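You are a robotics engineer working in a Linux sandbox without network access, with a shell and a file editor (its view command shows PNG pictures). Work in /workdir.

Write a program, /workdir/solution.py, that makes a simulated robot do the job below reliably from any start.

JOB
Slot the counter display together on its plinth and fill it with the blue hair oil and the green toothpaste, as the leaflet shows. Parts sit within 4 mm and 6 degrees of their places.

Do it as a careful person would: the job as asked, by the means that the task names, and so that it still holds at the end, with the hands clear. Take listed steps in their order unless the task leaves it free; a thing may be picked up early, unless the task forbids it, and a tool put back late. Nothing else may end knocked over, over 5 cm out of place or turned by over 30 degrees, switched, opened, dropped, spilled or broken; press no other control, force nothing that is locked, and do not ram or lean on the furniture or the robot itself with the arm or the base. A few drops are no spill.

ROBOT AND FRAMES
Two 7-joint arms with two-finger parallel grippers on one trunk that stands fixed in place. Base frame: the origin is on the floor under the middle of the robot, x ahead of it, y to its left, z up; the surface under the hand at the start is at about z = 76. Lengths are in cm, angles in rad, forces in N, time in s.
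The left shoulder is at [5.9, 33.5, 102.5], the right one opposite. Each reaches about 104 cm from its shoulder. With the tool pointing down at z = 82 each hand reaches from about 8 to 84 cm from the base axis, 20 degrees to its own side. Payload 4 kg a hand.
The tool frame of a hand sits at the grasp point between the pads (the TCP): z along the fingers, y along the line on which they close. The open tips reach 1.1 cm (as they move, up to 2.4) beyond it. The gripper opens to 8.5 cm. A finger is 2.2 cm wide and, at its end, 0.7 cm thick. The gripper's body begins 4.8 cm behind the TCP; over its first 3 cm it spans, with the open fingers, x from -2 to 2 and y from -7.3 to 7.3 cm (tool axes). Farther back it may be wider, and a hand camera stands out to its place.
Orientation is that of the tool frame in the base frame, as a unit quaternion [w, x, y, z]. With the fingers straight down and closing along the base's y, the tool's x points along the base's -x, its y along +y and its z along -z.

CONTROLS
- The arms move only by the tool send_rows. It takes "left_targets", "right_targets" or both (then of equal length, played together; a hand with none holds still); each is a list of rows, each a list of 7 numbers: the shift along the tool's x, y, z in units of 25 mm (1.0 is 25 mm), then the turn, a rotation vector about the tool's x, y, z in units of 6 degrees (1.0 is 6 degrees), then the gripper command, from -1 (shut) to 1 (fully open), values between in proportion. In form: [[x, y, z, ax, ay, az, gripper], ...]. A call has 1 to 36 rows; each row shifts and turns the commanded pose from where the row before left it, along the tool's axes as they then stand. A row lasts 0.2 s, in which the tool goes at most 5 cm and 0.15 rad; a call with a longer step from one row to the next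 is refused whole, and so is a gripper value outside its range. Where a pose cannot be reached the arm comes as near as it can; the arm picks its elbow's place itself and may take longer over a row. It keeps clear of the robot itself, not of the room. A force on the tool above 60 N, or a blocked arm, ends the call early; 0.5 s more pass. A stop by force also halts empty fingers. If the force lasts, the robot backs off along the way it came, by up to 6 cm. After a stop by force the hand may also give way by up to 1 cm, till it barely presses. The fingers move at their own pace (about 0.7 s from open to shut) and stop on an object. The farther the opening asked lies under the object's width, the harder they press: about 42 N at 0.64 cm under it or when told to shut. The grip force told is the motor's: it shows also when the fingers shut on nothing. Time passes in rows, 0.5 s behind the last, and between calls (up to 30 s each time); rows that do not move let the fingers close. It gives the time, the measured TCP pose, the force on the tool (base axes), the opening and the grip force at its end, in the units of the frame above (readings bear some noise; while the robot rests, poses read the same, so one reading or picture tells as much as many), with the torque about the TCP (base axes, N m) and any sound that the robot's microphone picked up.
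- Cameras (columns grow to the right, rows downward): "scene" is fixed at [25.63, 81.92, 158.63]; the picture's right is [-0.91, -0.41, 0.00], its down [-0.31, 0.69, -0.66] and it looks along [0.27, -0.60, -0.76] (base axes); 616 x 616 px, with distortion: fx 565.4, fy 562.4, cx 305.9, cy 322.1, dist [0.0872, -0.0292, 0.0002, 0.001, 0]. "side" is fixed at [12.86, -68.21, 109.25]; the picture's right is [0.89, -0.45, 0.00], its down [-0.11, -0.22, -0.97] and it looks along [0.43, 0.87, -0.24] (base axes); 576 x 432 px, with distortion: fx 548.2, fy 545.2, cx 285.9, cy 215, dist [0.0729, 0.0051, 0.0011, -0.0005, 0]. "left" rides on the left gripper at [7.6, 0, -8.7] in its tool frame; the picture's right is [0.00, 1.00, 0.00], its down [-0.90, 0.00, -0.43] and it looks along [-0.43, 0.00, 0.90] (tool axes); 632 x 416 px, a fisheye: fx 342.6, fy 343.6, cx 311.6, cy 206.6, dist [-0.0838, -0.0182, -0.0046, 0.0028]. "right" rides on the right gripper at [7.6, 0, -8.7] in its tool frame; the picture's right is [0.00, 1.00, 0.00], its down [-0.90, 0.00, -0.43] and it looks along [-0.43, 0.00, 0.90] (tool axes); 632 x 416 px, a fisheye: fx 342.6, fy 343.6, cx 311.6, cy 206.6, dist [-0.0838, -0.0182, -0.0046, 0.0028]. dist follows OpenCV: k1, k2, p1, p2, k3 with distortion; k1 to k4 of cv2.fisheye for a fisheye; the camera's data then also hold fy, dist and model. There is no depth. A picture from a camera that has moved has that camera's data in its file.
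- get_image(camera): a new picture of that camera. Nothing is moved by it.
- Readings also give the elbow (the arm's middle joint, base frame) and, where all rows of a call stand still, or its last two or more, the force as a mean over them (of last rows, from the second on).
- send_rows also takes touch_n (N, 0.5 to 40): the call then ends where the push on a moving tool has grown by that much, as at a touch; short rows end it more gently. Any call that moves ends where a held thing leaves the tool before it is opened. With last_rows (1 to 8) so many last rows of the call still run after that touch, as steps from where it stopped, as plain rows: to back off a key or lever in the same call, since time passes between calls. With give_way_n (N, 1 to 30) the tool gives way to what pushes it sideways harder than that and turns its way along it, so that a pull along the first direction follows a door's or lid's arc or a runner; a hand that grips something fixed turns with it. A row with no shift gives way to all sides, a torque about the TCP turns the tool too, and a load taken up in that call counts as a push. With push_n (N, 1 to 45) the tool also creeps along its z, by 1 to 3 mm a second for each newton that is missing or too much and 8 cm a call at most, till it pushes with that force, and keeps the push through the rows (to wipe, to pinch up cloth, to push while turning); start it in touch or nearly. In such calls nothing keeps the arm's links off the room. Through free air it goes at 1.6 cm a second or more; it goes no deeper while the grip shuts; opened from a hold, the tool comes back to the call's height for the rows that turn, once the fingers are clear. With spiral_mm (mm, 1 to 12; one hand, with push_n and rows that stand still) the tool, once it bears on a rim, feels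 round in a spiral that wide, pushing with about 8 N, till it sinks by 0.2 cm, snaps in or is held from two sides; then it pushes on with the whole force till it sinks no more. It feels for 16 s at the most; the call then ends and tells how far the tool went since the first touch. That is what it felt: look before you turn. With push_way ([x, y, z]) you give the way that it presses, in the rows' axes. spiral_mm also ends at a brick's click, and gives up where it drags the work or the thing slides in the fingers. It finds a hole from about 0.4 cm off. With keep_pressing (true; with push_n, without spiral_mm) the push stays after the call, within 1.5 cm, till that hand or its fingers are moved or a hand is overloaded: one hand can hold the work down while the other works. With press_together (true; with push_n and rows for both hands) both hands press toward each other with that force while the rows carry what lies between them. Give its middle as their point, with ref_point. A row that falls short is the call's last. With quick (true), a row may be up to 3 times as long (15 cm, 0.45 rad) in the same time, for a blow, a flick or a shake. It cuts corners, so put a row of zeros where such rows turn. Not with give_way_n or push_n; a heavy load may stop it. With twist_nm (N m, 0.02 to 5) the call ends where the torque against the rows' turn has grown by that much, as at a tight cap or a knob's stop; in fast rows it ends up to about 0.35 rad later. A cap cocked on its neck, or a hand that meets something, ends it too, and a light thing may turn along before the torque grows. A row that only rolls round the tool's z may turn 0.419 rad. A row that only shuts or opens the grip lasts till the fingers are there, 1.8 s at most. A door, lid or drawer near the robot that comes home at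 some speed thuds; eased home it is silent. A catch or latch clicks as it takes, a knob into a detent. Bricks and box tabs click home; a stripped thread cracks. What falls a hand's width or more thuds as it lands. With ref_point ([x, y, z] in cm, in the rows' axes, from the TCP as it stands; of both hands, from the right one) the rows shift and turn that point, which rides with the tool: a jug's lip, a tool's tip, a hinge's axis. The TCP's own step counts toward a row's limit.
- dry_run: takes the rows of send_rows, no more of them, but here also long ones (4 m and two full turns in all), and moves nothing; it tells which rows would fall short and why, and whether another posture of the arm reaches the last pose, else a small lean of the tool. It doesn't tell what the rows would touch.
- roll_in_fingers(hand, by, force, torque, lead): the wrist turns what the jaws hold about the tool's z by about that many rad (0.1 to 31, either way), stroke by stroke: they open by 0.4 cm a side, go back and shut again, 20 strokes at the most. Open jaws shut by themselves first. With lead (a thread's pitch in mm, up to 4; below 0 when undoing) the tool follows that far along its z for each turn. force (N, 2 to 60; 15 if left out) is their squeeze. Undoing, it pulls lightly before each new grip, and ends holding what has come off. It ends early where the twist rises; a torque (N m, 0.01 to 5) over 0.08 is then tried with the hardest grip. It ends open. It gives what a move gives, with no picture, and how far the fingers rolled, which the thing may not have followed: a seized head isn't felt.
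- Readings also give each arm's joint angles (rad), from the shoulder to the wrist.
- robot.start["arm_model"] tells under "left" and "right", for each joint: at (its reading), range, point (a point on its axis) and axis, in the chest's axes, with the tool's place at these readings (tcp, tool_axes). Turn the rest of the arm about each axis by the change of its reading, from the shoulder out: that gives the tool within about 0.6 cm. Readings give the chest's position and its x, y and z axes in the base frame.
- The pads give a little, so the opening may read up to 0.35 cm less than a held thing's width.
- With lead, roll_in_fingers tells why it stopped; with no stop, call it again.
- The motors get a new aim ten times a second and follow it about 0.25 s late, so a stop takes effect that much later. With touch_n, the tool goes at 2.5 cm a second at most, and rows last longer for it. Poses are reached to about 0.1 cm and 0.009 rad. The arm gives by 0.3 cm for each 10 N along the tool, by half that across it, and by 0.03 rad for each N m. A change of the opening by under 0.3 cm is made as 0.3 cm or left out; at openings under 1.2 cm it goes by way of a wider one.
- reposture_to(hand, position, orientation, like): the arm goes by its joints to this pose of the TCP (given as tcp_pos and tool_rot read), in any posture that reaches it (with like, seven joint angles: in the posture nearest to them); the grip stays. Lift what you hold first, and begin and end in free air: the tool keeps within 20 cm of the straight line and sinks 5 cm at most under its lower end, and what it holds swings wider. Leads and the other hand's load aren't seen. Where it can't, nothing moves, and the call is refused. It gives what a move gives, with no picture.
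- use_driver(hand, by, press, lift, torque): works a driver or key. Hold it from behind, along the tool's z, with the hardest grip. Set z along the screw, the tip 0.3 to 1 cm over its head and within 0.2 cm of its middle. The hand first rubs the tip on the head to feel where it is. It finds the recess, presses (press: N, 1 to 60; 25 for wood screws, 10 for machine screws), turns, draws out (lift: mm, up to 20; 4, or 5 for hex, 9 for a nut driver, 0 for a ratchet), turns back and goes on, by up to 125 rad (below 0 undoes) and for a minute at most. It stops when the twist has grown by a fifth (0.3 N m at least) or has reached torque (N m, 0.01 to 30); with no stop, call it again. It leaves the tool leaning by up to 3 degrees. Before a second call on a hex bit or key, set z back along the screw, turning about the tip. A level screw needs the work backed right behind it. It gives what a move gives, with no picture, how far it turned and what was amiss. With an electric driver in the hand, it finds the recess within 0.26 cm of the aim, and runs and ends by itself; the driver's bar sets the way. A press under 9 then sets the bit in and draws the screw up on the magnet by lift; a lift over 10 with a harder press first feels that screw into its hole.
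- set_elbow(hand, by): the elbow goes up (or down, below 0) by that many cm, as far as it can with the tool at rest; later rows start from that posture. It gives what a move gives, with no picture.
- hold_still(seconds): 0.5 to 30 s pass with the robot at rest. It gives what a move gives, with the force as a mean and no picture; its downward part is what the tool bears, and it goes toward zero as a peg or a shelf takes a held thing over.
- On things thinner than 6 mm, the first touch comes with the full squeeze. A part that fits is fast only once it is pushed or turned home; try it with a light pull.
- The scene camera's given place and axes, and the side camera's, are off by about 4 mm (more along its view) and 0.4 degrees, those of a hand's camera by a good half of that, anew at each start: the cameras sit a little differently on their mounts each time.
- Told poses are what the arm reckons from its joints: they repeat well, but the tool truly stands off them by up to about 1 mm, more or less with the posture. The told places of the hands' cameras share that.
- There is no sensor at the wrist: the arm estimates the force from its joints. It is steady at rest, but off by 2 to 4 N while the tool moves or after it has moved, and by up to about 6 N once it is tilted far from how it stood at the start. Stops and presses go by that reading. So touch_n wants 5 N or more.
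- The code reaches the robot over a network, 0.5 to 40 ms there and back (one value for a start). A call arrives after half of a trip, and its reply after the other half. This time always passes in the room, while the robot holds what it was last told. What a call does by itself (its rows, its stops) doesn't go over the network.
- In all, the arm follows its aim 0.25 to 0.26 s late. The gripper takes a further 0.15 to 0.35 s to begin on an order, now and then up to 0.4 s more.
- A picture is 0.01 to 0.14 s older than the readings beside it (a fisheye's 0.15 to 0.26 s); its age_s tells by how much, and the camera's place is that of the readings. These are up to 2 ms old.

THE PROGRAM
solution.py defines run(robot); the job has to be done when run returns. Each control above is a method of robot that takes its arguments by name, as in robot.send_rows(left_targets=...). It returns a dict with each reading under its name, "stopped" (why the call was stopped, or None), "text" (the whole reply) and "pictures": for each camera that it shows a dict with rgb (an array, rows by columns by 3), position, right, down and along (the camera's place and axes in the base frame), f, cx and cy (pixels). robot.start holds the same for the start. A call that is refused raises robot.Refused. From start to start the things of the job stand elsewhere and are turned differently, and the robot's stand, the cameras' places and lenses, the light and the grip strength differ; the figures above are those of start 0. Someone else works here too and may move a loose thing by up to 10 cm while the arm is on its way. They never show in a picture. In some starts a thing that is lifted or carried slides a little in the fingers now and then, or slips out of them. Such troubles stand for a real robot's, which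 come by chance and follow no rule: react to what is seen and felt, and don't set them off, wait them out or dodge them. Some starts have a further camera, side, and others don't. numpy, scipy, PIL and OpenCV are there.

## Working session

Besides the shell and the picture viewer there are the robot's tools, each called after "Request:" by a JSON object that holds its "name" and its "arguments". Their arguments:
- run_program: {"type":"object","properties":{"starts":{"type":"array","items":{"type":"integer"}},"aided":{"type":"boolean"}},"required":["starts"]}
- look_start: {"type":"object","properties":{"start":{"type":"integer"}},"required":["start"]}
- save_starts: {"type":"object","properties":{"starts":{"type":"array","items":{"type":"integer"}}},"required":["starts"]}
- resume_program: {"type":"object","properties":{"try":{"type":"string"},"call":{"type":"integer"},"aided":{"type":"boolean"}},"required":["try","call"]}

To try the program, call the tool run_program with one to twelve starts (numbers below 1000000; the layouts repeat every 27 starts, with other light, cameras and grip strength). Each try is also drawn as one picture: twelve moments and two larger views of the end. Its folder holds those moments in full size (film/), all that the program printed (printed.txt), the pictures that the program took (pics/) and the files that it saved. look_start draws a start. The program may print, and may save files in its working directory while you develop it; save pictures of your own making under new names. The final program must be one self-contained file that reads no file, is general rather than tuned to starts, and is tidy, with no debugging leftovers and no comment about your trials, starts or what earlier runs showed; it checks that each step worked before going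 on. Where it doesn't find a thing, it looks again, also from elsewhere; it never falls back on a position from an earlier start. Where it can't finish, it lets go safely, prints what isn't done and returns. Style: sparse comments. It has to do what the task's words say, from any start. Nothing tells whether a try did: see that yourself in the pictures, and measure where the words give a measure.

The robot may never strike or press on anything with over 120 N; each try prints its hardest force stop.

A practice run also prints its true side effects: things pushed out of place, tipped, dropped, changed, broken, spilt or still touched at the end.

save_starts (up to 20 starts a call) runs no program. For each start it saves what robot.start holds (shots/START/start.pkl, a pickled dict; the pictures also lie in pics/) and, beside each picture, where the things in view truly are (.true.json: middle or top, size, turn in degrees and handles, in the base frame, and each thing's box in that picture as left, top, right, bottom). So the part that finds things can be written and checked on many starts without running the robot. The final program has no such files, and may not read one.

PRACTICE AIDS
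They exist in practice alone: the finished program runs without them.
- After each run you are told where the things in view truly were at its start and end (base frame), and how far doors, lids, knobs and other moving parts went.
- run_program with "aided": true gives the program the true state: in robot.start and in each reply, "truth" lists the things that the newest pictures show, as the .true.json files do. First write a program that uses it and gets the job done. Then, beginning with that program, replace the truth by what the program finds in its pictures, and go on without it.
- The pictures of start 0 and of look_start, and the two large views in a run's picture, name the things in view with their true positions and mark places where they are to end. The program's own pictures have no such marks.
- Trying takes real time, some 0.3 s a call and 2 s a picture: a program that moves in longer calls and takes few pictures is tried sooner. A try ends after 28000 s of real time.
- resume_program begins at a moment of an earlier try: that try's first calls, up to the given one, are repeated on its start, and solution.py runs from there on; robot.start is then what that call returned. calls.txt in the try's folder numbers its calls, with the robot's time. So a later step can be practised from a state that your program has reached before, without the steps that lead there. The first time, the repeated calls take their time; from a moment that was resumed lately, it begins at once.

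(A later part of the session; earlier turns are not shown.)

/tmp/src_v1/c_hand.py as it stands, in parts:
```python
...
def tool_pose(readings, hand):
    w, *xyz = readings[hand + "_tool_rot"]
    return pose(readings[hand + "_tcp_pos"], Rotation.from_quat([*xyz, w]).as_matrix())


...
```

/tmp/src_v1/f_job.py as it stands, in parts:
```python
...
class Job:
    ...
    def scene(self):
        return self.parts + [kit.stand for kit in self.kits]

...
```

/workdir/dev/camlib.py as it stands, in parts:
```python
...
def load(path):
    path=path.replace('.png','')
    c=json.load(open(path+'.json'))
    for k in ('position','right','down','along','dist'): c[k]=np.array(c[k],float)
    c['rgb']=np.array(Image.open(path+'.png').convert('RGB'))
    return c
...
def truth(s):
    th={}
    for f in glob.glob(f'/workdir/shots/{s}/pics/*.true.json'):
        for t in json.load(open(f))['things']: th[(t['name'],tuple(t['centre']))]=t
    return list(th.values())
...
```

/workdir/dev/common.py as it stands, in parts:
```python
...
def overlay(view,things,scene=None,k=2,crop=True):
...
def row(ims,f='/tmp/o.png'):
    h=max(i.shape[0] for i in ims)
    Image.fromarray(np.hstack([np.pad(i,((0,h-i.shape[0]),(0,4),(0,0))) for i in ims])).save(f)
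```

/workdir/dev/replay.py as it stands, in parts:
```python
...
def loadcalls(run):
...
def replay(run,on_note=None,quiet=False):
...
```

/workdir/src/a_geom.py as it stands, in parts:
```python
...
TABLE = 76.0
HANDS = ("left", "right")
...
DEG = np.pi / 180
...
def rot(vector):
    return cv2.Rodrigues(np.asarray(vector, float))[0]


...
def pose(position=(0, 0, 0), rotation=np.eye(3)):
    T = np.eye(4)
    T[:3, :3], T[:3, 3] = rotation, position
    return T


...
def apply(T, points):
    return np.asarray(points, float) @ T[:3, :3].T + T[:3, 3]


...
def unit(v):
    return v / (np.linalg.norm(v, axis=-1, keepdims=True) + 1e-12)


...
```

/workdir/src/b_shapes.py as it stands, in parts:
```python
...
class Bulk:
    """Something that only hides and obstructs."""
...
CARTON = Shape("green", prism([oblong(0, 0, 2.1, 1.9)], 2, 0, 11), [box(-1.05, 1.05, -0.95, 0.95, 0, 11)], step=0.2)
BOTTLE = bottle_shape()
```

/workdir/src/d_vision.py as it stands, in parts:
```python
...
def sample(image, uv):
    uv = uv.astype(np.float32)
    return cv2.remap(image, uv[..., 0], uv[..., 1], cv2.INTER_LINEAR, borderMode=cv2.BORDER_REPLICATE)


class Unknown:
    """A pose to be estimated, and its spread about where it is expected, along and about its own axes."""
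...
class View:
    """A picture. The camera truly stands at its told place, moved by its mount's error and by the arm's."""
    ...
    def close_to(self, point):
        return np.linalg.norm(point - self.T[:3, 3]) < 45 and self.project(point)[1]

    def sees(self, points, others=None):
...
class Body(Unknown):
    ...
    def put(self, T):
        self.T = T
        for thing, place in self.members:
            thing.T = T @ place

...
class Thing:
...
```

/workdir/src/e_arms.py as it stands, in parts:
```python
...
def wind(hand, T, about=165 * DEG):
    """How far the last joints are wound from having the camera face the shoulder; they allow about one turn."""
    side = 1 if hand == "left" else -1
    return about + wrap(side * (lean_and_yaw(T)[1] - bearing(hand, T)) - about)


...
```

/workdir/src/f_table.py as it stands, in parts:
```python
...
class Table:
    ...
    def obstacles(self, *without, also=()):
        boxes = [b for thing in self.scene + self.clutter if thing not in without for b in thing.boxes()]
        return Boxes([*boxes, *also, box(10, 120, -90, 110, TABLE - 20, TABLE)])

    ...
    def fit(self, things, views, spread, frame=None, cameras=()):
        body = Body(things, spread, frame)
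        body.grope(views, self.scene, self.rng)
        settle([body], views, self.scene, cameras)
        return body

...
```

```bash
cd /workdir && sed -n '/^\[33[0-9]/,/PLACED/p' runs/010_start3/log.txt | cut -c1-220; echo ......; sed -n '/^\[45[0-9]/,/^\[50[0-9]/p' runs/010_start5/log.txt | cut -c1-260
```

```text
[334 t516 p59] confirm goods 7 <.02 .03 -.02|-0.0 -0.0 -0.0> .72 263.98 
[334 t516 p59] confirm toothpaste carton 1 <.01 .01 -.01|-0.1 -0.1 -0.1> .86 63.70 
[338 t521 p59] before grip None <.05 -.01 .07|-0.0 -0.0 -0.1> | T 62.7 -21.0 82.1 y-91 t0 d[-.02 -.02 .12] 0.3
[340 t524 p59] gripped 1.88 7.80 [-.50 3.80 2.30] | T 62.7 -21.0 82.1 y-91 t0 d[-.02 -.02 .12] 0.3
[344 t529 p59] STOPPED send_rows stopped in row 11 (right hand): the held thing left the tool; the commanded pose is now the measured one
[344 t529 p59] SOUND thud
[344 t529 p59] travel right [50.54 12.63 100.85] stopped in row 11 (right hand): the held thing left the tool; the commanded pose is now the measured one 
[345 t531 p59] TROUBLE the toothpaste carton slipped out of the fingers 
[359 t549 p63] spot [68.00 -22.50 79.50] 
[364 t564 p64] spot [65.50 -21.50 81.00] 
[364 t564 p64] loose [65.50 -21.50 81.00] [.67] [.77 .49 .81 .81 .46 .76] | T 68.6 -22.7 79.0 y-109 t111 d[-.08 -.10 .11] 0.4 myt69
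[378 t598 p67] confirm plinth 9 <-.03 .06 -.03|-0.0 0.1 -0.3> .83 4077.08 
[378 t598 p67] confirm toothpaste carton 1 <.04 .02 .03|0.1 -0.1 -0.1> .87 152.38 
[378 t598 p67] confirm toothpaste carton 1 <.12 .05 .03|0.3 0.1 -0.2> .88 143.81 
[378 t598 p67] confirm toothpaste carton 1 <.09 .07 .05|0.3 0.2 -0.2> .83 161.19 
[378 t598 p67] confirm toothpaste carton 1 <.01 -.05 .05|-0.2 -0.2 0.1> .80 186.48 
[378 t598 p67] confirm red shelf 1 <.03 .01 -.01|0.2 0.0 -0.0> .85 1223.84 
[381 t610 p67] plan toothpaste carton right None 1.23 [.00 .00 3.40] [.00 -.87 -.50] 32.86 True 
[386 t618 p68] confirm toothpaste carton 1 <.04 .04 -.02|-0.0 -0.1 -0.1> .89 134.60 
[386 t618 p68] confirm toothpaste carton 1 <.01 .01 -.01|0.5 -0.4 -0.2> .94 134.74 
[390 t623 p68] before grip None <.00 -.05 .04|-0.1 0.2 -0.3> | T 68.6 -22.7 79.0 y-109 t111 d[-.03 -.05 .08] 0.0 myt69
[392 t625 p68] gripped 2.12 8.50 [-2.00 .30 -.40] | T 68.5 -22.8 79.0 y-110 t111 d[.07 .05 .08] 1.0 myt69
[392 t625 p68] way out [.00 .00 .00] 
[394 t628 p68] meet left [.00 .00 9.60] [.00 .28 -.96] True [42.56 -1.72 91.89] [.20 .62 -.76] [.20 -.62 -.76] 
[403 t642 p72] load <.08 .05 .14|-2.0 -4.5 1.4> .77 210.64 [.81 .78 .82] | T 42.3 -0.1 92.8 y179 t150 d[.06 -.02 .05] -1.6 myt30
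[403 t642 p72] confirm toothpaste carton 1 <.03 .02 .04|-0.4 0.3 1.0> .88 211.03 
[407 t648 p72] before grip None <.00 -.03 -.04|-0.0 -0.1 -0.1> | T 42.3 -0.1 92.8 y180 t150 d[.09 .00 .09] -1.5 myt30
[409 t650 p72] gripped 2.09 7.40 [-1.00 .90 1.00] | T 42.3 -0.1 92.8 y179 t150 d[.09 .00 .09] -0.5 myt30
[419 t667 p73] confirm plinth 9 <-.05 -.03 .01|0.0 -0.0 0.1> .85 936.16 
[419 t667 p73] load <-.09 .01 -.01|-0.2 -0.6 0.1> .84 83.30 [.56 .66 .37] | T 50.5 12.7 95.9 y-83 t179 d[.21 .04 .02] -0.6 myt0
[421 t675 p73] watch .41 
[424 t676 p75] confirm plinth 9 <-.00 .00 -.01|0.0 0.0 -0.0> .86 1543.93 
[424 t676 p75] load <-.08 .03 -.01|-0.2 1.9 -0.0> .87 132.83 [.82 .75 .85] | T 50.5 12.7 95.9 y-83 t179 d[.04 .04 .02] -0.5 myt2
[424 t676 p75] bearers [[<-.01 -.01 -.01|0.0 0.1 0.1> .82]] 
[429 t682 p77] confirm plinth 9 <-.02 -.03 .01|-0.1 0.1 0.0> .85 1513.37 
[429 t682 p77] load <-.11 -.01 .12|0.1 -0.4 0.1> .82 121.12 [.78 .76 .78] | T 50.5 12.7 90.0 y-83 t178 d[.21 .03 -.04] -0.5 myt0
[429 t682 p77] bearers [[<.00 -.03 -.01|0.0 0.1 0.2> .81]] 
[431 t685 p77] entry 0 <.03 .01 5.85|0.0 -0.1 0.2> [-.50 -.10 2.00] | T 50.3 12.7 89.6 y-83 t179 d[.24 .05 -.07] -0.1 myt0
[432 t687 p77] down touch@9 5.46 [.10 -.50 1.50] | T 50.3 12.7 89.2 y-83 t180 d[.26 .01 -.06] 0.0 myt0
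[438 t691 p79] confirm plinth 9 <.00 -.01 .01|0.0 0.0 -0.0> .84 1524.39 
[438 t691 p79] load <.04 -.00 -.12|-0.3 0.9 -0.1> .87 122.44 [.75 .75 .76] | T 50.2 12.7 90.1 y-83 t180 d[.17 .06 -.02] -0.2 myt1
[438 t691 p79] bearers [[<.00 -.04 -.01|0.0 0.1 -0.1> .79]] 
[439 t693 p79] entry 1 <-.04 -.04 5.82|0.0 0.2 0.1> [-.40 -.90 .90] | T 50.3 12.7 89.5 y-83 t179 d[.12 .08 -.01] -0.3 myt0
[440 t699 p79] down None .05 [1.30 .50 4.60] | T 50.4 12.7 83.8 y-84 t176 d[-.03 .07 -.07] 0.6 myt0
[443 t700 p81] confirm plinth 9 <-.03 -.02 .04|0.0 0.0 0.0> .79 1264.94 
[443 t700 p81] load <.12 .06 -.14|0.6 -3.2 -0.2> .71 55.93 [.82 .86 .65] | T 50.4 12.7 83.8 y-83 t176 d[.01 .10 .03] -0.4 myt3
[443 t700 p81] bearers [[<.00 .00 -.01|0.0 0.0 0.1> .91]] 
[443 t700 p81] seated? <.02 .28 .14|3.4 -0.5 -0.1> 
[448 t705 p83] confirm toothpaste carton 1 <-.00 -.01 -.00|-0.0 0.0 -0.2> .74 104.52 
[448 t705 p83] PLACED toothpaste carton 2 | T 50.7 12.8 83.7 y-83 t180 d[.03 -.01 -.00] -0.6 myt0
......
[451 t710 p80] confirm plinth 11 <.05 -.00 .00|-0.1 -0.0 0.1> .63 633.61 
[451 t710 p80] load <.00 .05 .00|-0.1 0.1 0.0> .69 18.06 [.68 .68 .62] | T 55.5 31.7 83.5 y77 t0 d[.02 -.06 .08] 0.1
[451 t710 p80] bearers [[<-.01 -.01 .00|0.0 0.0 0.1> .90]] 
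[451 t710 p80] seated? <-.07 -.01 .16|0.2 0.2 -0.2> 
[455 t716 p81] confirm hair oil bottle 1 <-.00 .08 .01|-0.1 -0.1 -0.0> .74 71.83 
[455 t716 p81] PLACED hair oil bottle -1 | T 55.4 31.7 83.4 y77 t0 d[.00 -.05 .02] 0.1
[456 t716 p81] plan hair oil bottle left 0 1.38 [.00 .00 9.60] [.00 .41 -.91] 34.05 True 
[461 t724 p82] confirm goods 4 <-.02 .02 -.02|0.1 -0.0 0.2> .69 237.46 
[461 t724 p82] confirm hair oil bottle 1 <-.01 -.00 .00|0.0 0.1 0.1> .77 81.51 
[465 t730 p82] before grip None <.05 -.02 -.03|-0.1 -0.1 -0.0> | T 67.3 -5.6 81.8 y-94 t0 d[-.09 .16 .14] 0.0
[467 t732 p82] gripped 1.48 20.00 [-2.40 -.50 1.00] | T 67.3 -5.5 81.9 y-94 t0 d[-.09 .06 .04] 0.0
[470 t735 p82] dry left hand would fall short: row 17, 18 (row 17: joint 6 at its end (1 is at the shoulder); short by 2.6 cm and 0.244 rad; another posture of the arm reaches the last pose
[471 t735 p82] dry left hand would fall short: row 16, 17, 18, 19 (row 16: joint 6 at its end (1 is at the shoulder); short by 2.3 cm and 0.209 rad; another posture of the arm reaches the l
[472 t735 p82] dry left hand would fall short: row 8, 9, 10, 11, 12, 13, 14, 15, 16, 17, 18, 19, 20 (row 8: joint 7 at its end (1 is at the shoulder); short by 1.6 cm and 0.157 rad; another
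[473 t735 p82] dry left hand would fall short: row 9, 10, 11, 12, 13, 14, 15, 16, 17, 18, 19, 20, 21, 22 (row 9: joint 7 at its end (1 is at the shoulder); short by 2.3 cm and 0.227 rad; an
[473 t735 p82] travel left [55.42 27.83 101.51] no clear way 
[474 t735 p82] dry left hand would fall short: row 16, 17, 18 (row 16: joint 6 at its end (1 is at the shoulder); short by 1.1 cm and 0.105 rad; another posture of the arm reaches the last 
[475 t735 p82] dry left hand would fall short: row 15, 16, 17, 18, 19, 20 (row 15: joint 6 at its end (1 is at the shoulder); short by 1.9 cm and 0.175 rad; another posture of the arm reach
[476 t735 p82] dry left hand would fall short: row 9, 10, 11, 12, 13, 14, 15, 16, 17, 18, 19, 20, 21, 22 (row 9: joint 7 at its end (1 is at the shoulder); short by 1.7 cm and 0.175 rad; an
[477 t735 p82] dry left hand would fall short: row 9, 10, 11, 12, 13, 14, 15, 16, 17, 18, 19, 20, 21, 22, 23, 24 (row 9: joint 7 at its end (1 is at the shoulder); short by 0.3 cm and 0.035
[477 t735 p82] travel left [55.42 27.83 99.51] no clear way 
[478 t735 p82] dry left hand would fall short: row 16, 17, 18, 19 (row 16: joint 6 at its end (1 is at the shoulder); short by 2.3 cm and 0.209 rad; another posture of the arm reaches the l
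[479 t735 p82] dry left hand would fall short: row 15, 16, 17, 18, 19, 20, 21 (row 15: joint 6 at its end (1 is at the shoulder); short by 1.2 cm and 0.105 rad; another posture of the arm r
[480 t735 p82] dry left hand would fall short: row 8, 9, 10, 11, 12, 13, 14, 15, 16, 17, 18, 19, 20, 21 (row 8: joint 7 at its end (1 is at the shoulder); short by 1.2 cm and 0.122 rad; ano
[481 t735 p82] dry left hand would fall short: row 9, 10, 11, 12, 13, 14, 15, 16, 17, 18, 19, 20, 21, 22, 23 (row 9: joint 7 at its end (1 is at the shoulder); short by 2.3 cm and 0.227 rad
[481 t735 p82] travel left [55.42 27.83 97.51] no clear way 
[482 t735 p82] dry left hand would fall short: row 16, 17, 18 (row 16: joint 6 at its end (1 is at the shoulder); short by 2.5 cm and 0.227 rad; another posture of the arm reaches the last 
[483 t735 p82] dry left hand would fall short: row 15, 16, 17, 18, 19, 20 (row 15: joint 6 at its end (1 is at the shoulder); short by 2.4 cm and 0.227 rad; another posture of the arm reach
[484 t735 p82] dry left hand would fall short: row 9, 10, 11, 12, 13, 14, 15, 16, 17, 18, 19, 20, 21, 22, 23 (row 9: joint 7 at its end (1 is at the shoulder); short by 2.1 cm and 0.209 rad
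[485 t735 p82] dry left hand would fall short: row 10, 11, 12, 13, 14, 15, 16, 17, 18, 19, 20, 21, 22, 23, 24, 25 (row 10: joint 7 at its end (1 is at the shoulder); short by 2.5 cm and 0.2
[485 t735 p82] travel left [55.42 27.83 96.01] no clear way 
[485 t735 p82] TROUBLE the left hand did not get to the display 
[487 t735 p82] dry left hand would fall short: row 17, 18 (row 17: joint 6 at its end (1 is at the shoulder); short by 2.6 cm and 0.244 rad; another posture of the arm reaches the last pose
[488 t735 p82] dry left hand would fall short: row 16, 17, 18, 19 (row 16: joint 6 at its end (1 is at the shoulder); short by 2.3 cm and 0.209 rad; another posture of the arm reaches the l
[489 t735 p82] dry left hand would fall short: row 8, 9, 10, 11, 12, 13, 14, 15, 16, 17, 18, 19, 20 (row 8: joint 7 at its end (1 is at the shoulder); short by 1.6 cm and 0.157 rad; another
[490 t735 p82] dry left hand would fall short: row 9, 10, 11, 12, 13, 14, 15, 16, 17, 18, 19, 20, 21, 22 (row 9: joint 7 at its end (1 is at the shoulder); short by 2.3 cm and 0.227 rad; an
[490 t735 p82] travel left [55.42 27.83 101.51] no clear way 
[491 t735 p82] dry left hand would fall short: row 16, 17, 18 (row 16: joint 6 at its end (1 is at the shoulder); short by 1.1 cm and 0.105 rad; another posture of the arm reaches the last 
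[492 t735 p82] dry left hand would fall short: row 15, 16, 17, 18, 19, 20 (row 15: joint 6 at its end (1 is at the shoulder); short by 1.9 cm and 0.175 rad; another posture of the arm reach
[493 t735 p82] dry left hand would fall short: row 9, 10, 11, 12, 13, 14, 15, 16, 17, 18, 19, 20, 21, 22 (row 9: joint 7 at its end (1 is at the shoulder); short by 1.7 cm and 0.175 rad; an
[494 t735 p82] dry left hand would fall short: row 9, 10, 11, 12, 13, 14, 15, 16, 17, 18, 19, 20, 21, 22, 23, 24 (row 9: joint 7 at its end (1 is at the shoulder); short by 0.3 cm and 0.035
[494 t735 p82] travel left [55.42 27.83 99.51] no clear way 
[495 t735 p82] dry left hand would fall short: row 16, 17, 18, 19 (row 16: joint 6 at its end (1 is at the shoulder); short by 2.3 cm and 0.209 rad; another posture of the arm reaches the l
[496 t735 p82] dry left hand would fall short: row 15, 16, 17, 18, 19, 20, 21 (row 15: joint 6 at its end (1 is at the shoulder); short by 1.2 cm and 0.105 rad; another posture of the arm r
[497 t735 p82] dry left hand would fall short: row 8, 9, 10, 11, 12, 13, 14, 15, 16, 17, 18, 19, 20, 21 (row 8: joint 7 at its end (1 is at the shoulder); short by 1.2 cm and 0.122 rad; ano
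[498 t735 p82] dry left hand would fall short: row 9, 10, 11, 12, 13, 14, 15, 16, 17, 18, 19, 20, 21, 22, 23 (row 9: joint 7 at its end (1 is at the shoulder); short by 2.3 cm and 0.227 rad
[498 t735 p82] travel left [55.42 27.83 97.51] no clear way 
[499 t735 p82] dry left hand would fall short: row 16, 17, 18 (row 16: joint 6 at its end (1 is at the shoulder); short by 2.5 cm and 0.227 rad; another posture of the arm reaches the last 
[500 t735 p82] dry left hand would fall short: row 15, 16, 17, 18, 19, 20 (row 15: joint 6 at its end (1 is at the shoulder); short by 2.4 cm and 0.227 rad; another posture of the arm reach
```

```bash
cd /workdir && cat >> dev/replay.py <<'E'
def state(run,n):
    """Table + views as saved at call n."""
    r,_,st=str(run).partition('_'); d=glob.glob(f'/workdir/runs/{int(r):03d}_start'+(st or '*'))[0]
    s=pickle.load(open(f'{d}/state_{n}.pkl','rb')); calls=loadcalls(run); tb=Table()
    for t,T in zip(tb.scene,s['T']): t.T=T
    tb.clutter=[Thing('c',Bulk(*b),T) for b,T in s['clutter']]; tb.placed={tb.scene[i]:v for i,v in s['placed'].items()}
    mounts={n:Unknown(T,np.repeat([.25,.005],3)) for n,T in s['mounts'].items()}
    nows=[];num=[];k=0
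    for name,_,c in calls:
        if c and 'left_tcp_pos' in c: now=c
        k+=name!='start' and c is not None
        nows.append(now); num.append(k)
    def view(i,cam=None):
        if cam is None: i=num.index(i); cam,=calls[i][2]['pictures']
        v=View(cam,calls[i][2]['pictures'][cam],mounts[cam],nows[i]); v.n=num[i]; v.now=nows[i]; v.truth=calls[i][2].get('truth'); return v
    s.update(tb=tb,view=view,calls=calls,views=[view(*v) for v in s['views']],thing=None if s['thing'] is None else tb.scene[s['thing']],
        pics=[(num[i],*c[2]['pictures']) for i,c in enumerate(calls) if c[0]=='get_image'])
    return s
E
cat > /tmp/t.py <<'E'
exec(open('/workdir/dev/replay.py').read())
s=state('10_0',185); tb=s['tb']; print([p for p in s['pics'] if 160<p[0]<190])
vs=[s['view'](n) for n in (167,184,185)]
print([t for t in (vs[-1].truth['things'] if isinstance(vs[-1].truth,dict) else vs[-1].truth) if 'red' in t['name']])
row([overlay(v,[tb.red],tb.scene,k=2) for v in vs[1:]])
E
python3 /tmp/t.py; for f in runs/010*/log.txt; do tail -n1 $f; grep -E "gripped 1.[01]" -A3 $f | cut -c1-200; done
```

```text
[(161, 'left'), (167, 'left'), (179, 'left'), (184, 'left'), (185, 'right')]
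[{'name': 'red shelf', 'centre': [47.0, 13.8, 85.0], 'size': [24.0, 4.4, 0.5], 'yaw': -19.0, 'tilt': 12, 'foot_top_z': [84.3, 85.7]}]
[812 t1717 p169] END real 2102.77 cpu 580.70
[173 t268 p38] gripped 1.18 23.40 [1.40 .70 1.40] | T 41.7 -12.6 77.9 y-82 t0 d[.11 .07 .10] 0.1
[179 t275 p39] confirm plinth 4 <-.06 .10 -.12|-0.1 0.1 0.1> .88 249.94 
[179 t275 p39] load <.05 .02 .05|-1.2 -2.9 -0.0> .48 157.13 [.49 .20 .23] | T 47.0 13.8 85.0 y-19 t12 d[-.04 .00 .76] 0.5 myt3
[182 t284 p39] watch .53 
--
[232 t376 p49] gripped 1.18 25.10 [.40 1.00 2.40] | T 41.7 -12.7 77.9 y-82 t0 d[.03 .12 .01] -0.4
[238 t383 p50] confirm plinth 4 <-.01 -.05 -.02|0.1 0.1 0.0> .91 246.88 
[238 t383 p50] load <.06 .12 -.02|-0.0 0.0 0.0> .72 170.22 [.71 .74 .73] | T 46.9 13.9 85.7 y-19 t1 d[-.03 -.08 .14] 0.6
[238 t383 p50] bearers [[<.00 .00 .00|-0.0 -0.0 0.0> .86] [<.00 .00 .00|0.0 0.0 -0.0> .00]] 
[570 t844 p107] END real 990.29 cpu 98.52
[169 t289 p34] gripped 1.18 22.20 [.40 1.00 2.00] | T 41.4 -21.5 77.9 y-87 t0 d[.02 .01 -.01] 0.1
[175 t298 p35] confirm plinth 4 <-.00 -.01 .05|-0.2 0.1 -0.1> .91 253.00 
[175 t298 p35] load <.02 -.00 -.01|0.0 0.2 -0.1> .73 173.28 [.69 .83 .79] | T 45.4 10.9 85.7 y-104 t0 d[.08 .02 .03] 0.4
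[175 t298 p35] bearers [[<-.01 .02 .00|-0.0 0.1 0.0> .86] [<.00 .00 .00|0.0 0.0 -0.0> .00]] 
[675 t1023 p126] END real 1216.58 cpu 120.06
[176 t301 p34] gripped 1.16 25.40 [-1.70 .60 .90] | T 39.2 -12.4 77.8 y-91 t0 d[.02 .01 .19] 0.4
[182 t308 p35] confirm plinth 4 <.02 .02 -.03|-0.2 -0.0 0.0> .89 252.96 
[182 t308 p35] load <-.00 -.01 .01|0.2 -0.0 0.2> .76 165.05 [.67 .84 .79] | T 43.6 19.6 85.7 y-83 t1 d[-.01 .03 .13] -0.6
[182 t308 p35] bearers [[<-.00 .01 .00|-0.0 0.1 -0.0> .86] [<.00 .00 .00|-0.0 0.0 0.0> .00]] 
[645 t763 p82] END real 953.24 cpu 89.30
[194 t320 p38] gripped 1.16 25.20 [1.60 -2.50 .60] | T 50.8 -6.5 77.9 y-95 t0 d[.02 .05 .02] -0.3
[200 t328 p39] confirm plinth 4 <-.06 .12 .00|-0.2 -0.0 0.1> .91 253.97 
[200 t328 p39] load <.01 .01 -.02|-0.2 -0.0 0.2> .78 163.39 [.75 .88 .86] | T 53.5 28.3 85.8 y-103 t0 d[.12 .11 .10] -0.4
[200 t328 p39] bearers [[<.00 -.03 -.00|0.0 0.0 -0.1> .81] [<.00 .00 .00|-0.0 -0.0 -0.0> .00]] 
```

View /tmp/o.png

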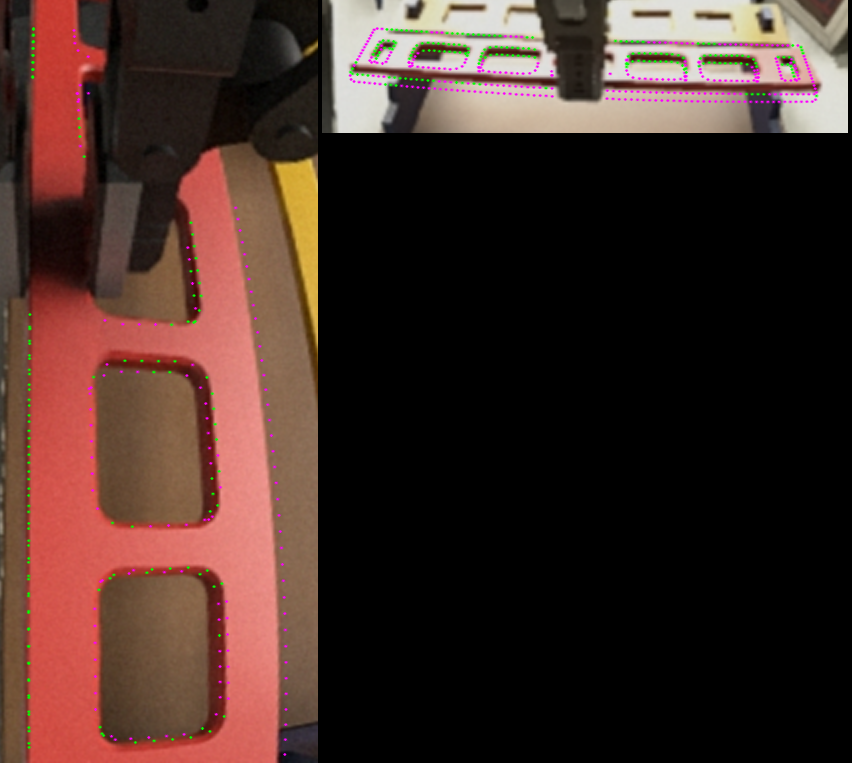

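```bash
cd /workdir && cat > /tmp/t.py <<'E'
exec(open('/workdir/dev/replay.py').read())
calls=pickle.load(open('runs/010_start5/calls.pkl','rb'))
am=calls[0][2]['arm_model']
for h in HANDS:
    print(h,{k:v for k,v in am[h].items() if k!='joints'})
    for j in am[h]['joints']: print(j)
for i,(n,k,d) in enumerate(calls):
    if n=='send_rows' and 'left_targets' in k and len(k['left_targets'])>12 and i<480 and 'touch_n' not in k:
        T=tool_pose(d,'left'); print(i,np.array(d['left_joint angles']),d['left_elbow'],T[:3,3],T[:3,2].round(2),round(wind('left',T)/DEG))
print(calls[470][2]['text'])
E
python3 /tmp/t.py
```

```text
left {'at': [-0.46967, 0.64787, -1.24721, 1.48126, 0.61453, 1.45037, 2.35375], 'range': [[-3.05433, 3.05433], [-2.19911, 2.19911], [-3.05433, 3.05433], [0.03491, 2.53073], [-3.05433, 3.05433], [-2.04204, 2.04204], [-3.05433, 3.05433]], 'point': [[6.0, 33.0, -12.84], [5.76, 33.48, 0.0], [16.79, 39.79, 16.77], [27.78, 45.14, 33.91], [42.04, 30.08, 31.78], [49.45, 22.62, 30.51], [49.45, 22.61, 13.77]], 'axis': [[0.0, 0.0, -1.0], [-0.4526, 0.8917, 0.0], [0.5382, 0.2731, 0.7973], [0.5302, 0.6256, -0.5722], [0.7007, -0.7034, -0.1197], [0.7085, 0.7057, 0.0003], [0.0006, -0.0001, -1.0]], 'slides': [False, False, False, False, False, False, False], 'tcp': [49.46, 22.6, -0.44], 'tool_axes': [[-1.0, -0.0005, -0.0006], [-0.0005, 1.0, -0.0001], [0.0006, -0.0001, -1.0]]}Traceback (most recent call last):
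  File "/tmp/t.py", line 6, in <module>
    for j in am[h]['joints']: print(j)
             ~~~~~^^^^^^^^^^
KeyError: 'joints'
```

```bash
cd /workdir && sed -i "/for j in am/d" /tmp/t.py && python3 /tmp/t.py | tail -n +2
```

```text
right {'at': [-0.16354, 0.53582, -0.82048, 1.34547, 0.38676, 1.42349, 2.50001], 'range': [[-3.05433, 3.05433], [-2.19911, 2.19911], [-3.05433, 3.05433], [0.03491, 2.53073], [-3.05433, 3.05433], [-2.04204, 2.04204], [-3.05433, 3.05433]], 'point': [[6.0, -33.0, -12.84], [5.91, -33.53, 0.0], [16.41, -35.91, 18.09], [26.68, -37.16, 36.42], [42.87, -24.33, 33.59], [51.26, -18.05, 32.03], [51.24, -18.03, 15.28]], 'axis': [[0.0, 0.0, 1.0], [0.1628, 0.9867, 0.0], [-0.5038, 0.0831, -0.8598], [-0.5096, 0.7751, 0.3735], [-0.7925, -0.5919, 0.1472], [-0.5984, 0.8012, 0.0004], [0.0006, 0.0, 1.0]], 'slides': [False, False, False, False, False, False, False], 'tcp': [51.23, -18.03, 1.08], 'tool_axes': [[-1.0, 0.0001, 0.0006], [0.0001, 1.0, 0.0], [-0.0006, 0.0, -1.0]]}
33 [-0.342  0.644 -0.78   1.25   0.361  1.384  1.185] [29.21, 42.0, 136.41] [ 57.65  26.7  101.06] [ 0.   -0.08 -1.  ] 95
37 [-0.044  0.326 -0.29   1.998  0.339  0.508 -0.485] [19.31, 34.2, 142.39] [51.87 26.25 92.22] [ 0.34 -0.   -0.94] 191
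41 [ 0.127  0.546  0.026  1.325 -0.014  1.267 -1.676] [27.8, 30.8, 138.39] [57.67 27.06 98.14] [ 0.  0. -1.] 277
45 [-0.846  0.066 -0.403  1.623  0.023  1.456  2.78 ] [7.19, 35.3, 144.49] [ 35.89  47.96 110.  ] [ 0. -0. -1.] 20
49 [-0.557  0.321  0.003  1.356 -0.311  1.304 -1.204] [17.0, 40.52, 142.4] [ 53.    51.45 109.95] [ 0.3  -0.16 -0.94] 253
50 [-0.546  0.592  0.037  1.716 -0.606  0.721 -1.63 ] [25.79, 45.7, 137.4] [56.43 52.19 88.  ] [ 0.35 -0.2  -0.91] 299
62 [-0.515  0.52  -0.74   1.957  0.632  0.433  0.745] [23.51, 43.71, 139.19] [56.19 28.5  90.17] [ 0.39 -0.12 -0.91] 104
63 [-0.298  0.726 -0.974  1.925  1.26   0.686  1.953] [32.12, 41.9, 134.31] [56.09 16.78 87.15] [ 0.39 -0.09 -0.91] 7
92 [-0.689  0.447 -0.508  1.698 -0.045  0.71  -0.002] [19.41, 44.79, 140.61] [58.41 42.44 97.05] [ 0.38 -0.15 -0.92] 178
93 [-0.62   0.723  0.042  1.452 -0.55   0.867 -1.656] [28.3, 49.59, 133.99] [60.09 59.04 87.95] [ 0.36 -0.2  -0.91] 295
131 [ 0.335  0.689 -0.379  1.033  0.284  1.363 -0.18 ] [31.3, 24.8, 135.1] [ 58.72   4.5  100.85] [ 0.1  -0.02 -0.99] 182
132 [ 0.475  1.08  -0.543  0.826  0.492  1.333  0.785] [39.2, 16.6, 122.6] [58.32 -7.2  84.53] [ 0.  0. -1.] 123
144 [-0.257  0.735 -0.641  1.457  0.461  1.103  1.33 ] [32.9, 40.79, 133.9] [57.69 27.34 89.09] [-0. -0. -1.] 84
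184 [ 0.782  0.731  0.093  1.131 -0.066  1.283 -2.176] [26.42, 13.5, 133.69] [49.02 -6.3  93.82] [-0. -0. -1.] 308
198 [ 0.136  0.55   0.072  1.719 -0.047  0.874 -1.382] [27.92, 30.61, 138.29] [51.98 28.83 87.25] [ 0.  0. -1.] 263
217 [ 0.131  0.749 -0.611  1.011  0.576  1.229  1.37 ] [34.22, 29.89, 133.49] [ 68.36   9.9  101.67] [ 0.3  -0.02 -0.95] 86
218 [ 0.201  0.967 -0.714  0.976  0.883  1.068  2.325] [39.81, 26.78, 126.69] [73.7   3.55 92.55] [ 0.4  -0.03 -0.92] 23
230 [ 0.044  0.504 -0.51   0.86   0.368  1.429  0.314] [26.1, 32.68, 139.5] [ 65.69  17.66 119.18] [ 0.4  -0.05 -0.92] 154
231 [-0.054  0.284  0.065  1.463 -0.183  0.998 -2.731] [17.8, 34.23, 142.9] [ 61.05  34.35 109.2 ] [ 0.4  -0.09 -0.91] 342
250 [ 0.035  0.586 -0.564  1.145  0.483  1.112 -0.084] [29.0, 32.9, 137.7] [ 67.83  14.48 106.99] [ 0.4  -0.05 -0.92] 170
251 [ 0.271  1.044 -0.826  0.859  1.012  1.176  2.265] [41.0, 23.98, 124.12] [73.31 -1.   92.52] [ 0.4  -0.03 -0.92] 27
263 [-0.775  0.628 -1.236  1.662  0.787  0.913  2.721] [22.59, 50.59, 136.89] [ 60.09  30.81 100.57] [ 0.4  -0.09 -0.91] -14
279 [-1.552  0.241 -1.337  1.606  0.234  1.482  2.541] [5.2, 42.49, 143.49] [ 36.    48.   109.86] [ 0. -0. -1.] 20
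343 [-0.752  0.349 -0.487  1.719 -0.463  1.033 -1.218] [15.91, 43.1, 142.11] [ 51.9   33.97 102.39] [ 0.27 -0.47 -0.84] 258
359 [-1.454  0.215 -1.208  1.609  0.159  1.442  2.232] [6.01, 41.41, 143.69] [ 37.37  46.79 109.38] [ 0.02 -0.04 -1.  ] 40
397 [ 0.126  0.969 -0.937  1.033  0.942  1.262  2.272] [40.2, 29.49, 126.7] [67.54  4.15 93.27] [ 0.27 -0.02 -0.96] 24
409 [-0.194  0.759 -0.522  0.766  0.374  1.953  0.065] [34.1, 39.1, 133.2] [ 56.61  35.46 107.03] [-0.26  0.06 -0.96] 167
428 [ 0.223  1.03  -0.991  0.922  1.018  1.337  2.224] [41.1, 25.91, 124.6] [67.22 -0.59 93.34] [ 0.27 -0.02 -0.96] 28
440 [ 0.     0.728 -0.176  0.649  0.157  2.051  0.131] [33.91, 33.6, 133.99] [ 56.04  31.56 110.57] [-0.27  0.06 -0.96] 171
459 [ 0.394  0.913 -0.654  1.033  0.88   1.096  2.133] [36.8, 20.89, 128.48] [66.42 -5.46 93.42] [ 0.41 -0.03 -0.91] 34
left hand would fall short: row 17, 18 (row 17: joint 6 at its end (1 is at the shoulder); short by 2.6 cm and 0.244 rad; another posture of the arm reaches the last pose)
```

```bash
cd /workdir && cat > /tmp/t.py <<'E'
exec(open('/workdir/dev/replay.py').read())
s=state('10_0',470); tb=s['tb']; print([p for p in s['pics'] if 460<p[0]<505])
b=[t for t in tb.placed if t.shape is BOTTLE][0]
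vs=[s['view'](n) for n in (470,483,487,494,498,504)]
row([overlay(v,[b],tb.scene,k=4) for v in vs])
E
python3 /tmp/t.py
```

```text
[(462, 'left'), (466, 'left'), (470, 'left'), (474, 'scene'), (475, 'side'), (479, 'left'), (483, 'left'), (487, 'left'), (494, 'right'), (498, 'right'), (504, 'left')]
```

View /tmp/o.png

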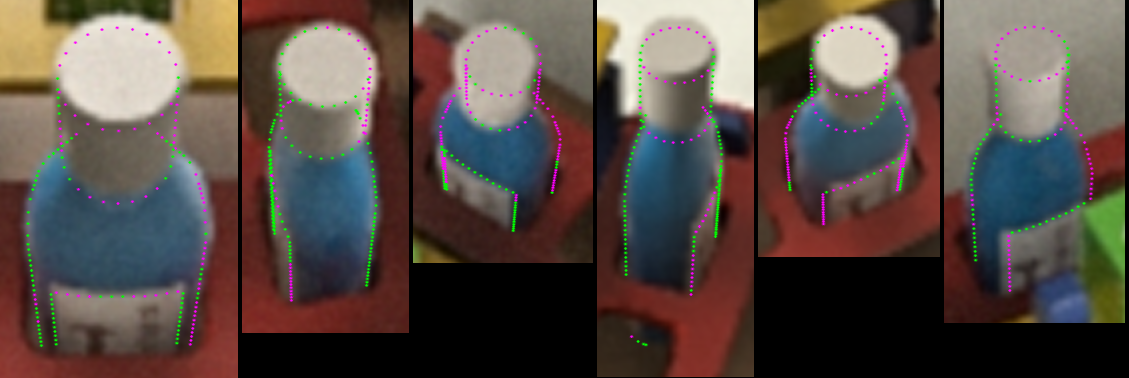

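```bash
cd /workdir && cat > /tmp/t.py <<'E'
exec(open('/workdir/dev/replay.py').read())
ims=[]
for s in range(27):
    best=None
    for f in glob.glob(f'shots/{s}/pics/*_scene.true.json'):
        th=[t for t in json.load(open(f))['things'] if 'bottle' in t['name'] or 'carton' in t['name']]
        k=[k for k in th[0] if 'box' in k][0]
        b=np.array([t[k] for t in th]); a=b[:,:2].min(0).astype(int)-3; c=b[:,2:].max(0).astype(int)+3
        im=np.array(Image.open(f.replace('.true.json','.png')).convert('RGB'))[max(a[1],0):c[1],max(a[0],0):c[0]]
        im=cv2.resize(im,(220,220),interpolation=cv2.INTER_CUBIC); cv2.putText(im,str(s),(3,15),0,.5,(255,255,0)); ims.append(im)
ims.append(ims[0]*0)
Image.fromarray(np.vstack([np.hstack(ims[i:i+7]) for i in range(0,28,7)])).save('/tmp/o.png')
E
python3 /tmp/t.py
```

```text
(no output)
```

View /tmp/o.png

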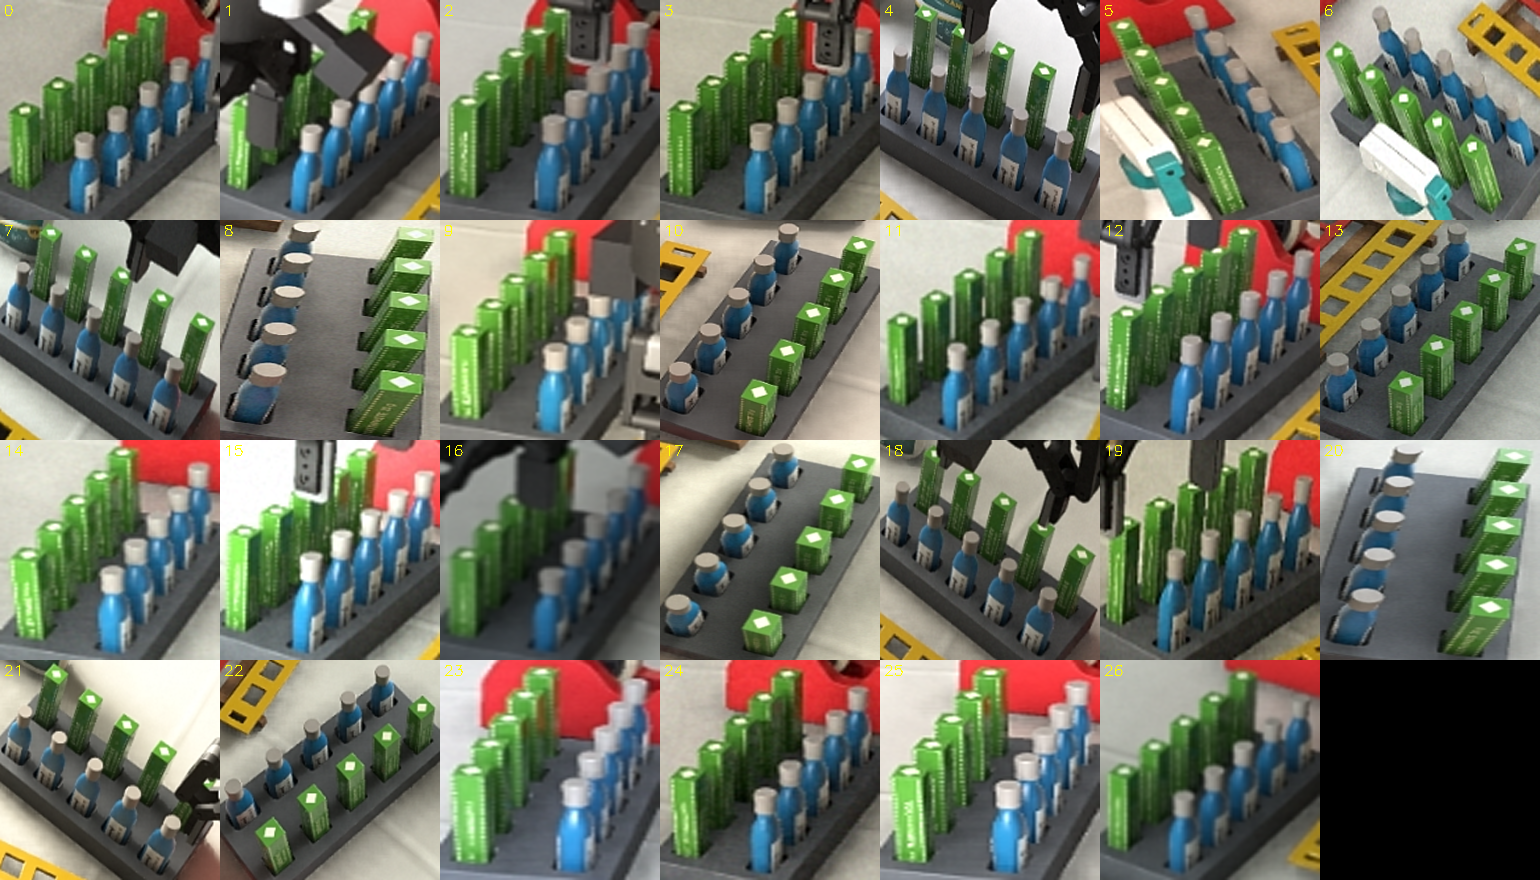

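```bash
cd /workdir && cat > /tmp/t.py <<'E'
exec(open('/workdir/dev/replay.py').read())
s=state('10_3',364); tb=s['tb']; print([p for p in s['pics'] if 345<p[0]<450],s['pics'][-4:])
ims=[]
for n in (386,400,401,447,s['pics'][-1][0],s['pics'][-2][0]):
    v=s['view'](n); ims.append(np.asarray(v.data['rgb'])[::-1,::-1])
Image.fromarray(np.vstack([np.hstack(ims[:3]),np.hstack(ims[3:])])).save('/tmp/o.png')
E
python3 /tmp/t.py
```

```text
[(350, 'scene'), (351, 'side'), (355, 'right'), (359, 'right'), (364, 'right'), (370, 'left'), (374, 'left'), (378, 'left'), (386, 'right'), (400, 'left'), (401, 'right'), (402, 'scene'), (403, 'side'), (419, 'left'), (423, 'left'), (424, 'right'), (428, 'left'), (429, 'right'), (437, 'left'), (438, 'right'), (442, 'left'), (443, 'right'), (447, 'left'), (448, 'right')] [(661, 'side'), (665, 'left'), (669, 'left'), (673, 'left')]
```

View /tmp/o.png

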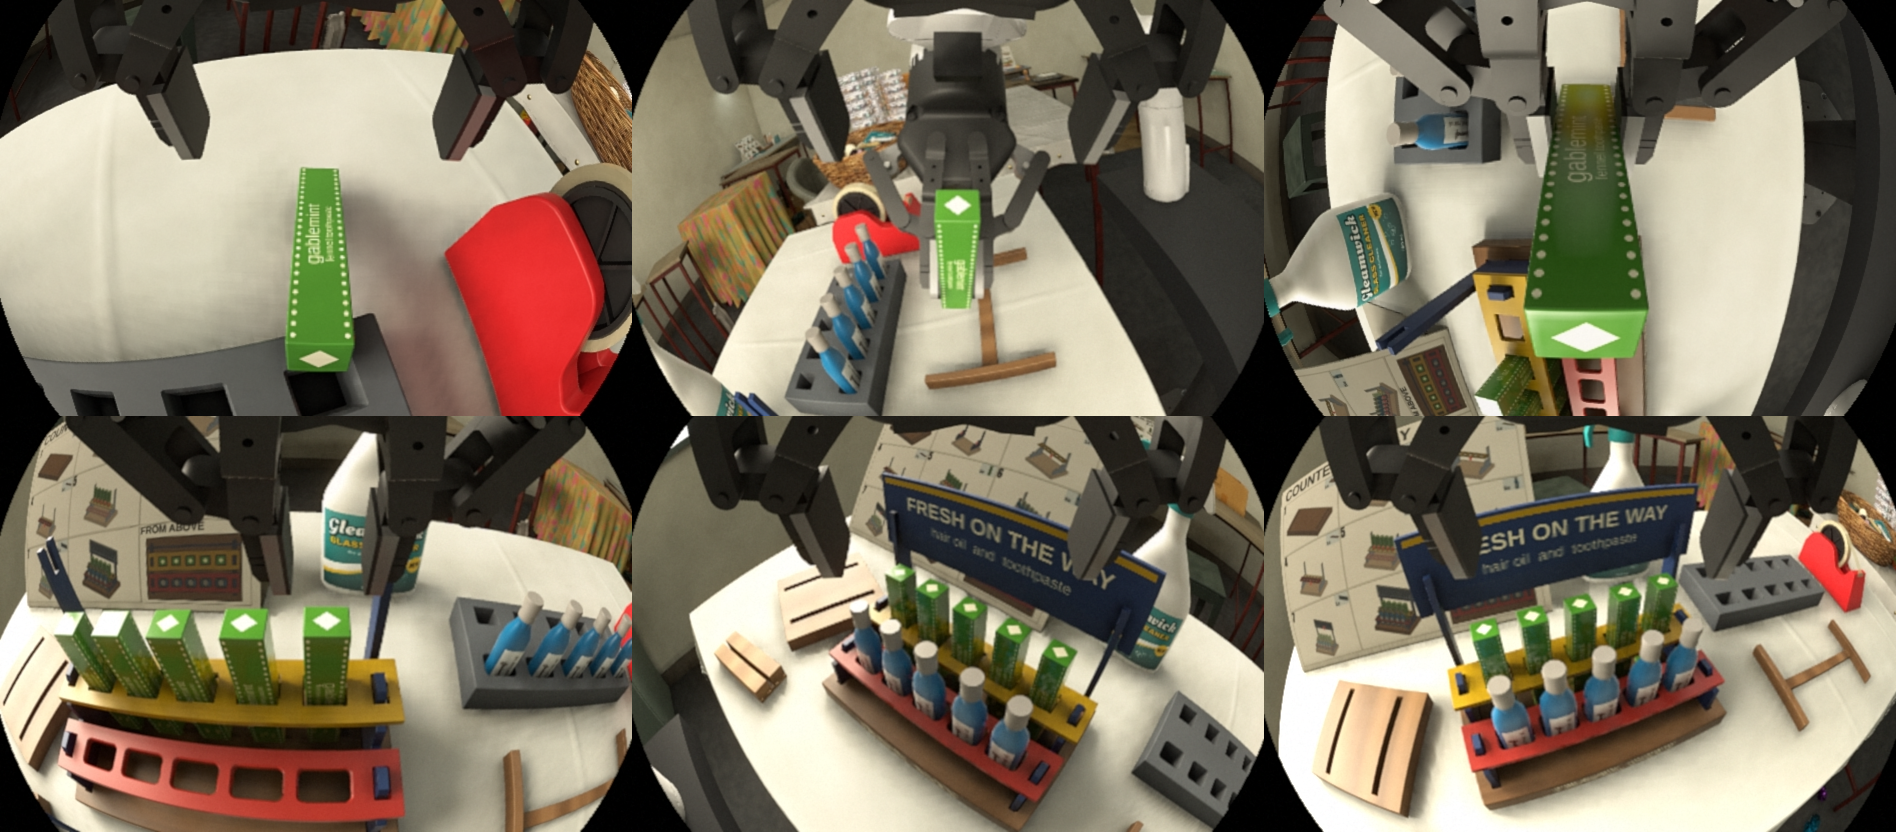

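```bash
cd /workdir && cat > /tmp/t.py <<'E'
exec(open('/workdir/dev/replay.py').read())
out=[]
for run,n in (('10_3',364),('10_0',185),('10_5',485)):
    s=state(run,n); tb=Table(); tr=s['calls'][0][2]['truth']; tr=tr['things'] if isinstance(tr,dict) else tr
    cs=[t for t in tr if 'carton' in t['name']]; bs=[t for t in tr if 'bottle' in t['name']]
    kit=tb.kits[3]; c=np.mean([t['centre'] for t in cs+bs],0); T0=pose((*c[:2],TABLE),rot(Z*cs[0]['yaw']*DEG))
    faces=[[] for _ in range(4)]
    for n,cam in s['pics']:
        if cam not in HANDS: continue
        v=s['view'](n); t=v.truth['things'] if isinstance(v.truth,dict) else v.truth
        if not v.close_to(c): continue
        kit.put(T0)
        here=[k for k in tb.cartons+tb.bottles if any(np.linalg.norm(k.middle-q['centre'])<1 for q in t)]
        if not set(here)&set(tb.cartons): continue
        for k in tb.cartons+tb.bottles:
            if k not in here: k.T=None
        tb.fit([kit.stand]+here,[v],[.3,.3,.1,.002,.002,.015])
        for k in here:
            if k.shape is not CARTON: continue
            for f in range(4):
                R=rot(f*np.pi/2*Z); a,b=(1.05,.95)[::1 if f%2==0 else -1]
                g=np.stack(np.meshgrid([a],np.linspace(-b,b,40),np.linspace(11,0,220),indexing='ij'),-1)[0].swapaxes(0,1)@R.T
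                P=apply(k.T,g); uv,seen=v.sees(P.reshape(-1,3),tb.obstacles(k)); uv=uv.reshape(220,40,2); seen=seen.reshape(220,40)
                e=v.T[:3,3]-P[110,20]; q=unit(e)@(k.T[:3,:3]@R[:,0])/(e@e)*seen[60:160].mean()
                faces[f].append((q,np.clip(sample(np.float32(v.data['rgb']),uv)*seen[...,None]*1.5,0,255).astype(np.uint8)))
    out.append(np.hstack([np.pad(im,((0,4),(0,4+20*(i==4)),(0,0))) for f in faces for i,(q,im) in enumerate(sorted(f,key=lambda x:-x[0])[:5])]))
Image.fromarray(cv2.resize(np.vstack(out),None,fx=1.6,fy=1.6)).save('/tmp/o.png')
E
python3 /tmp/t.py
```

```text
(no output)
```

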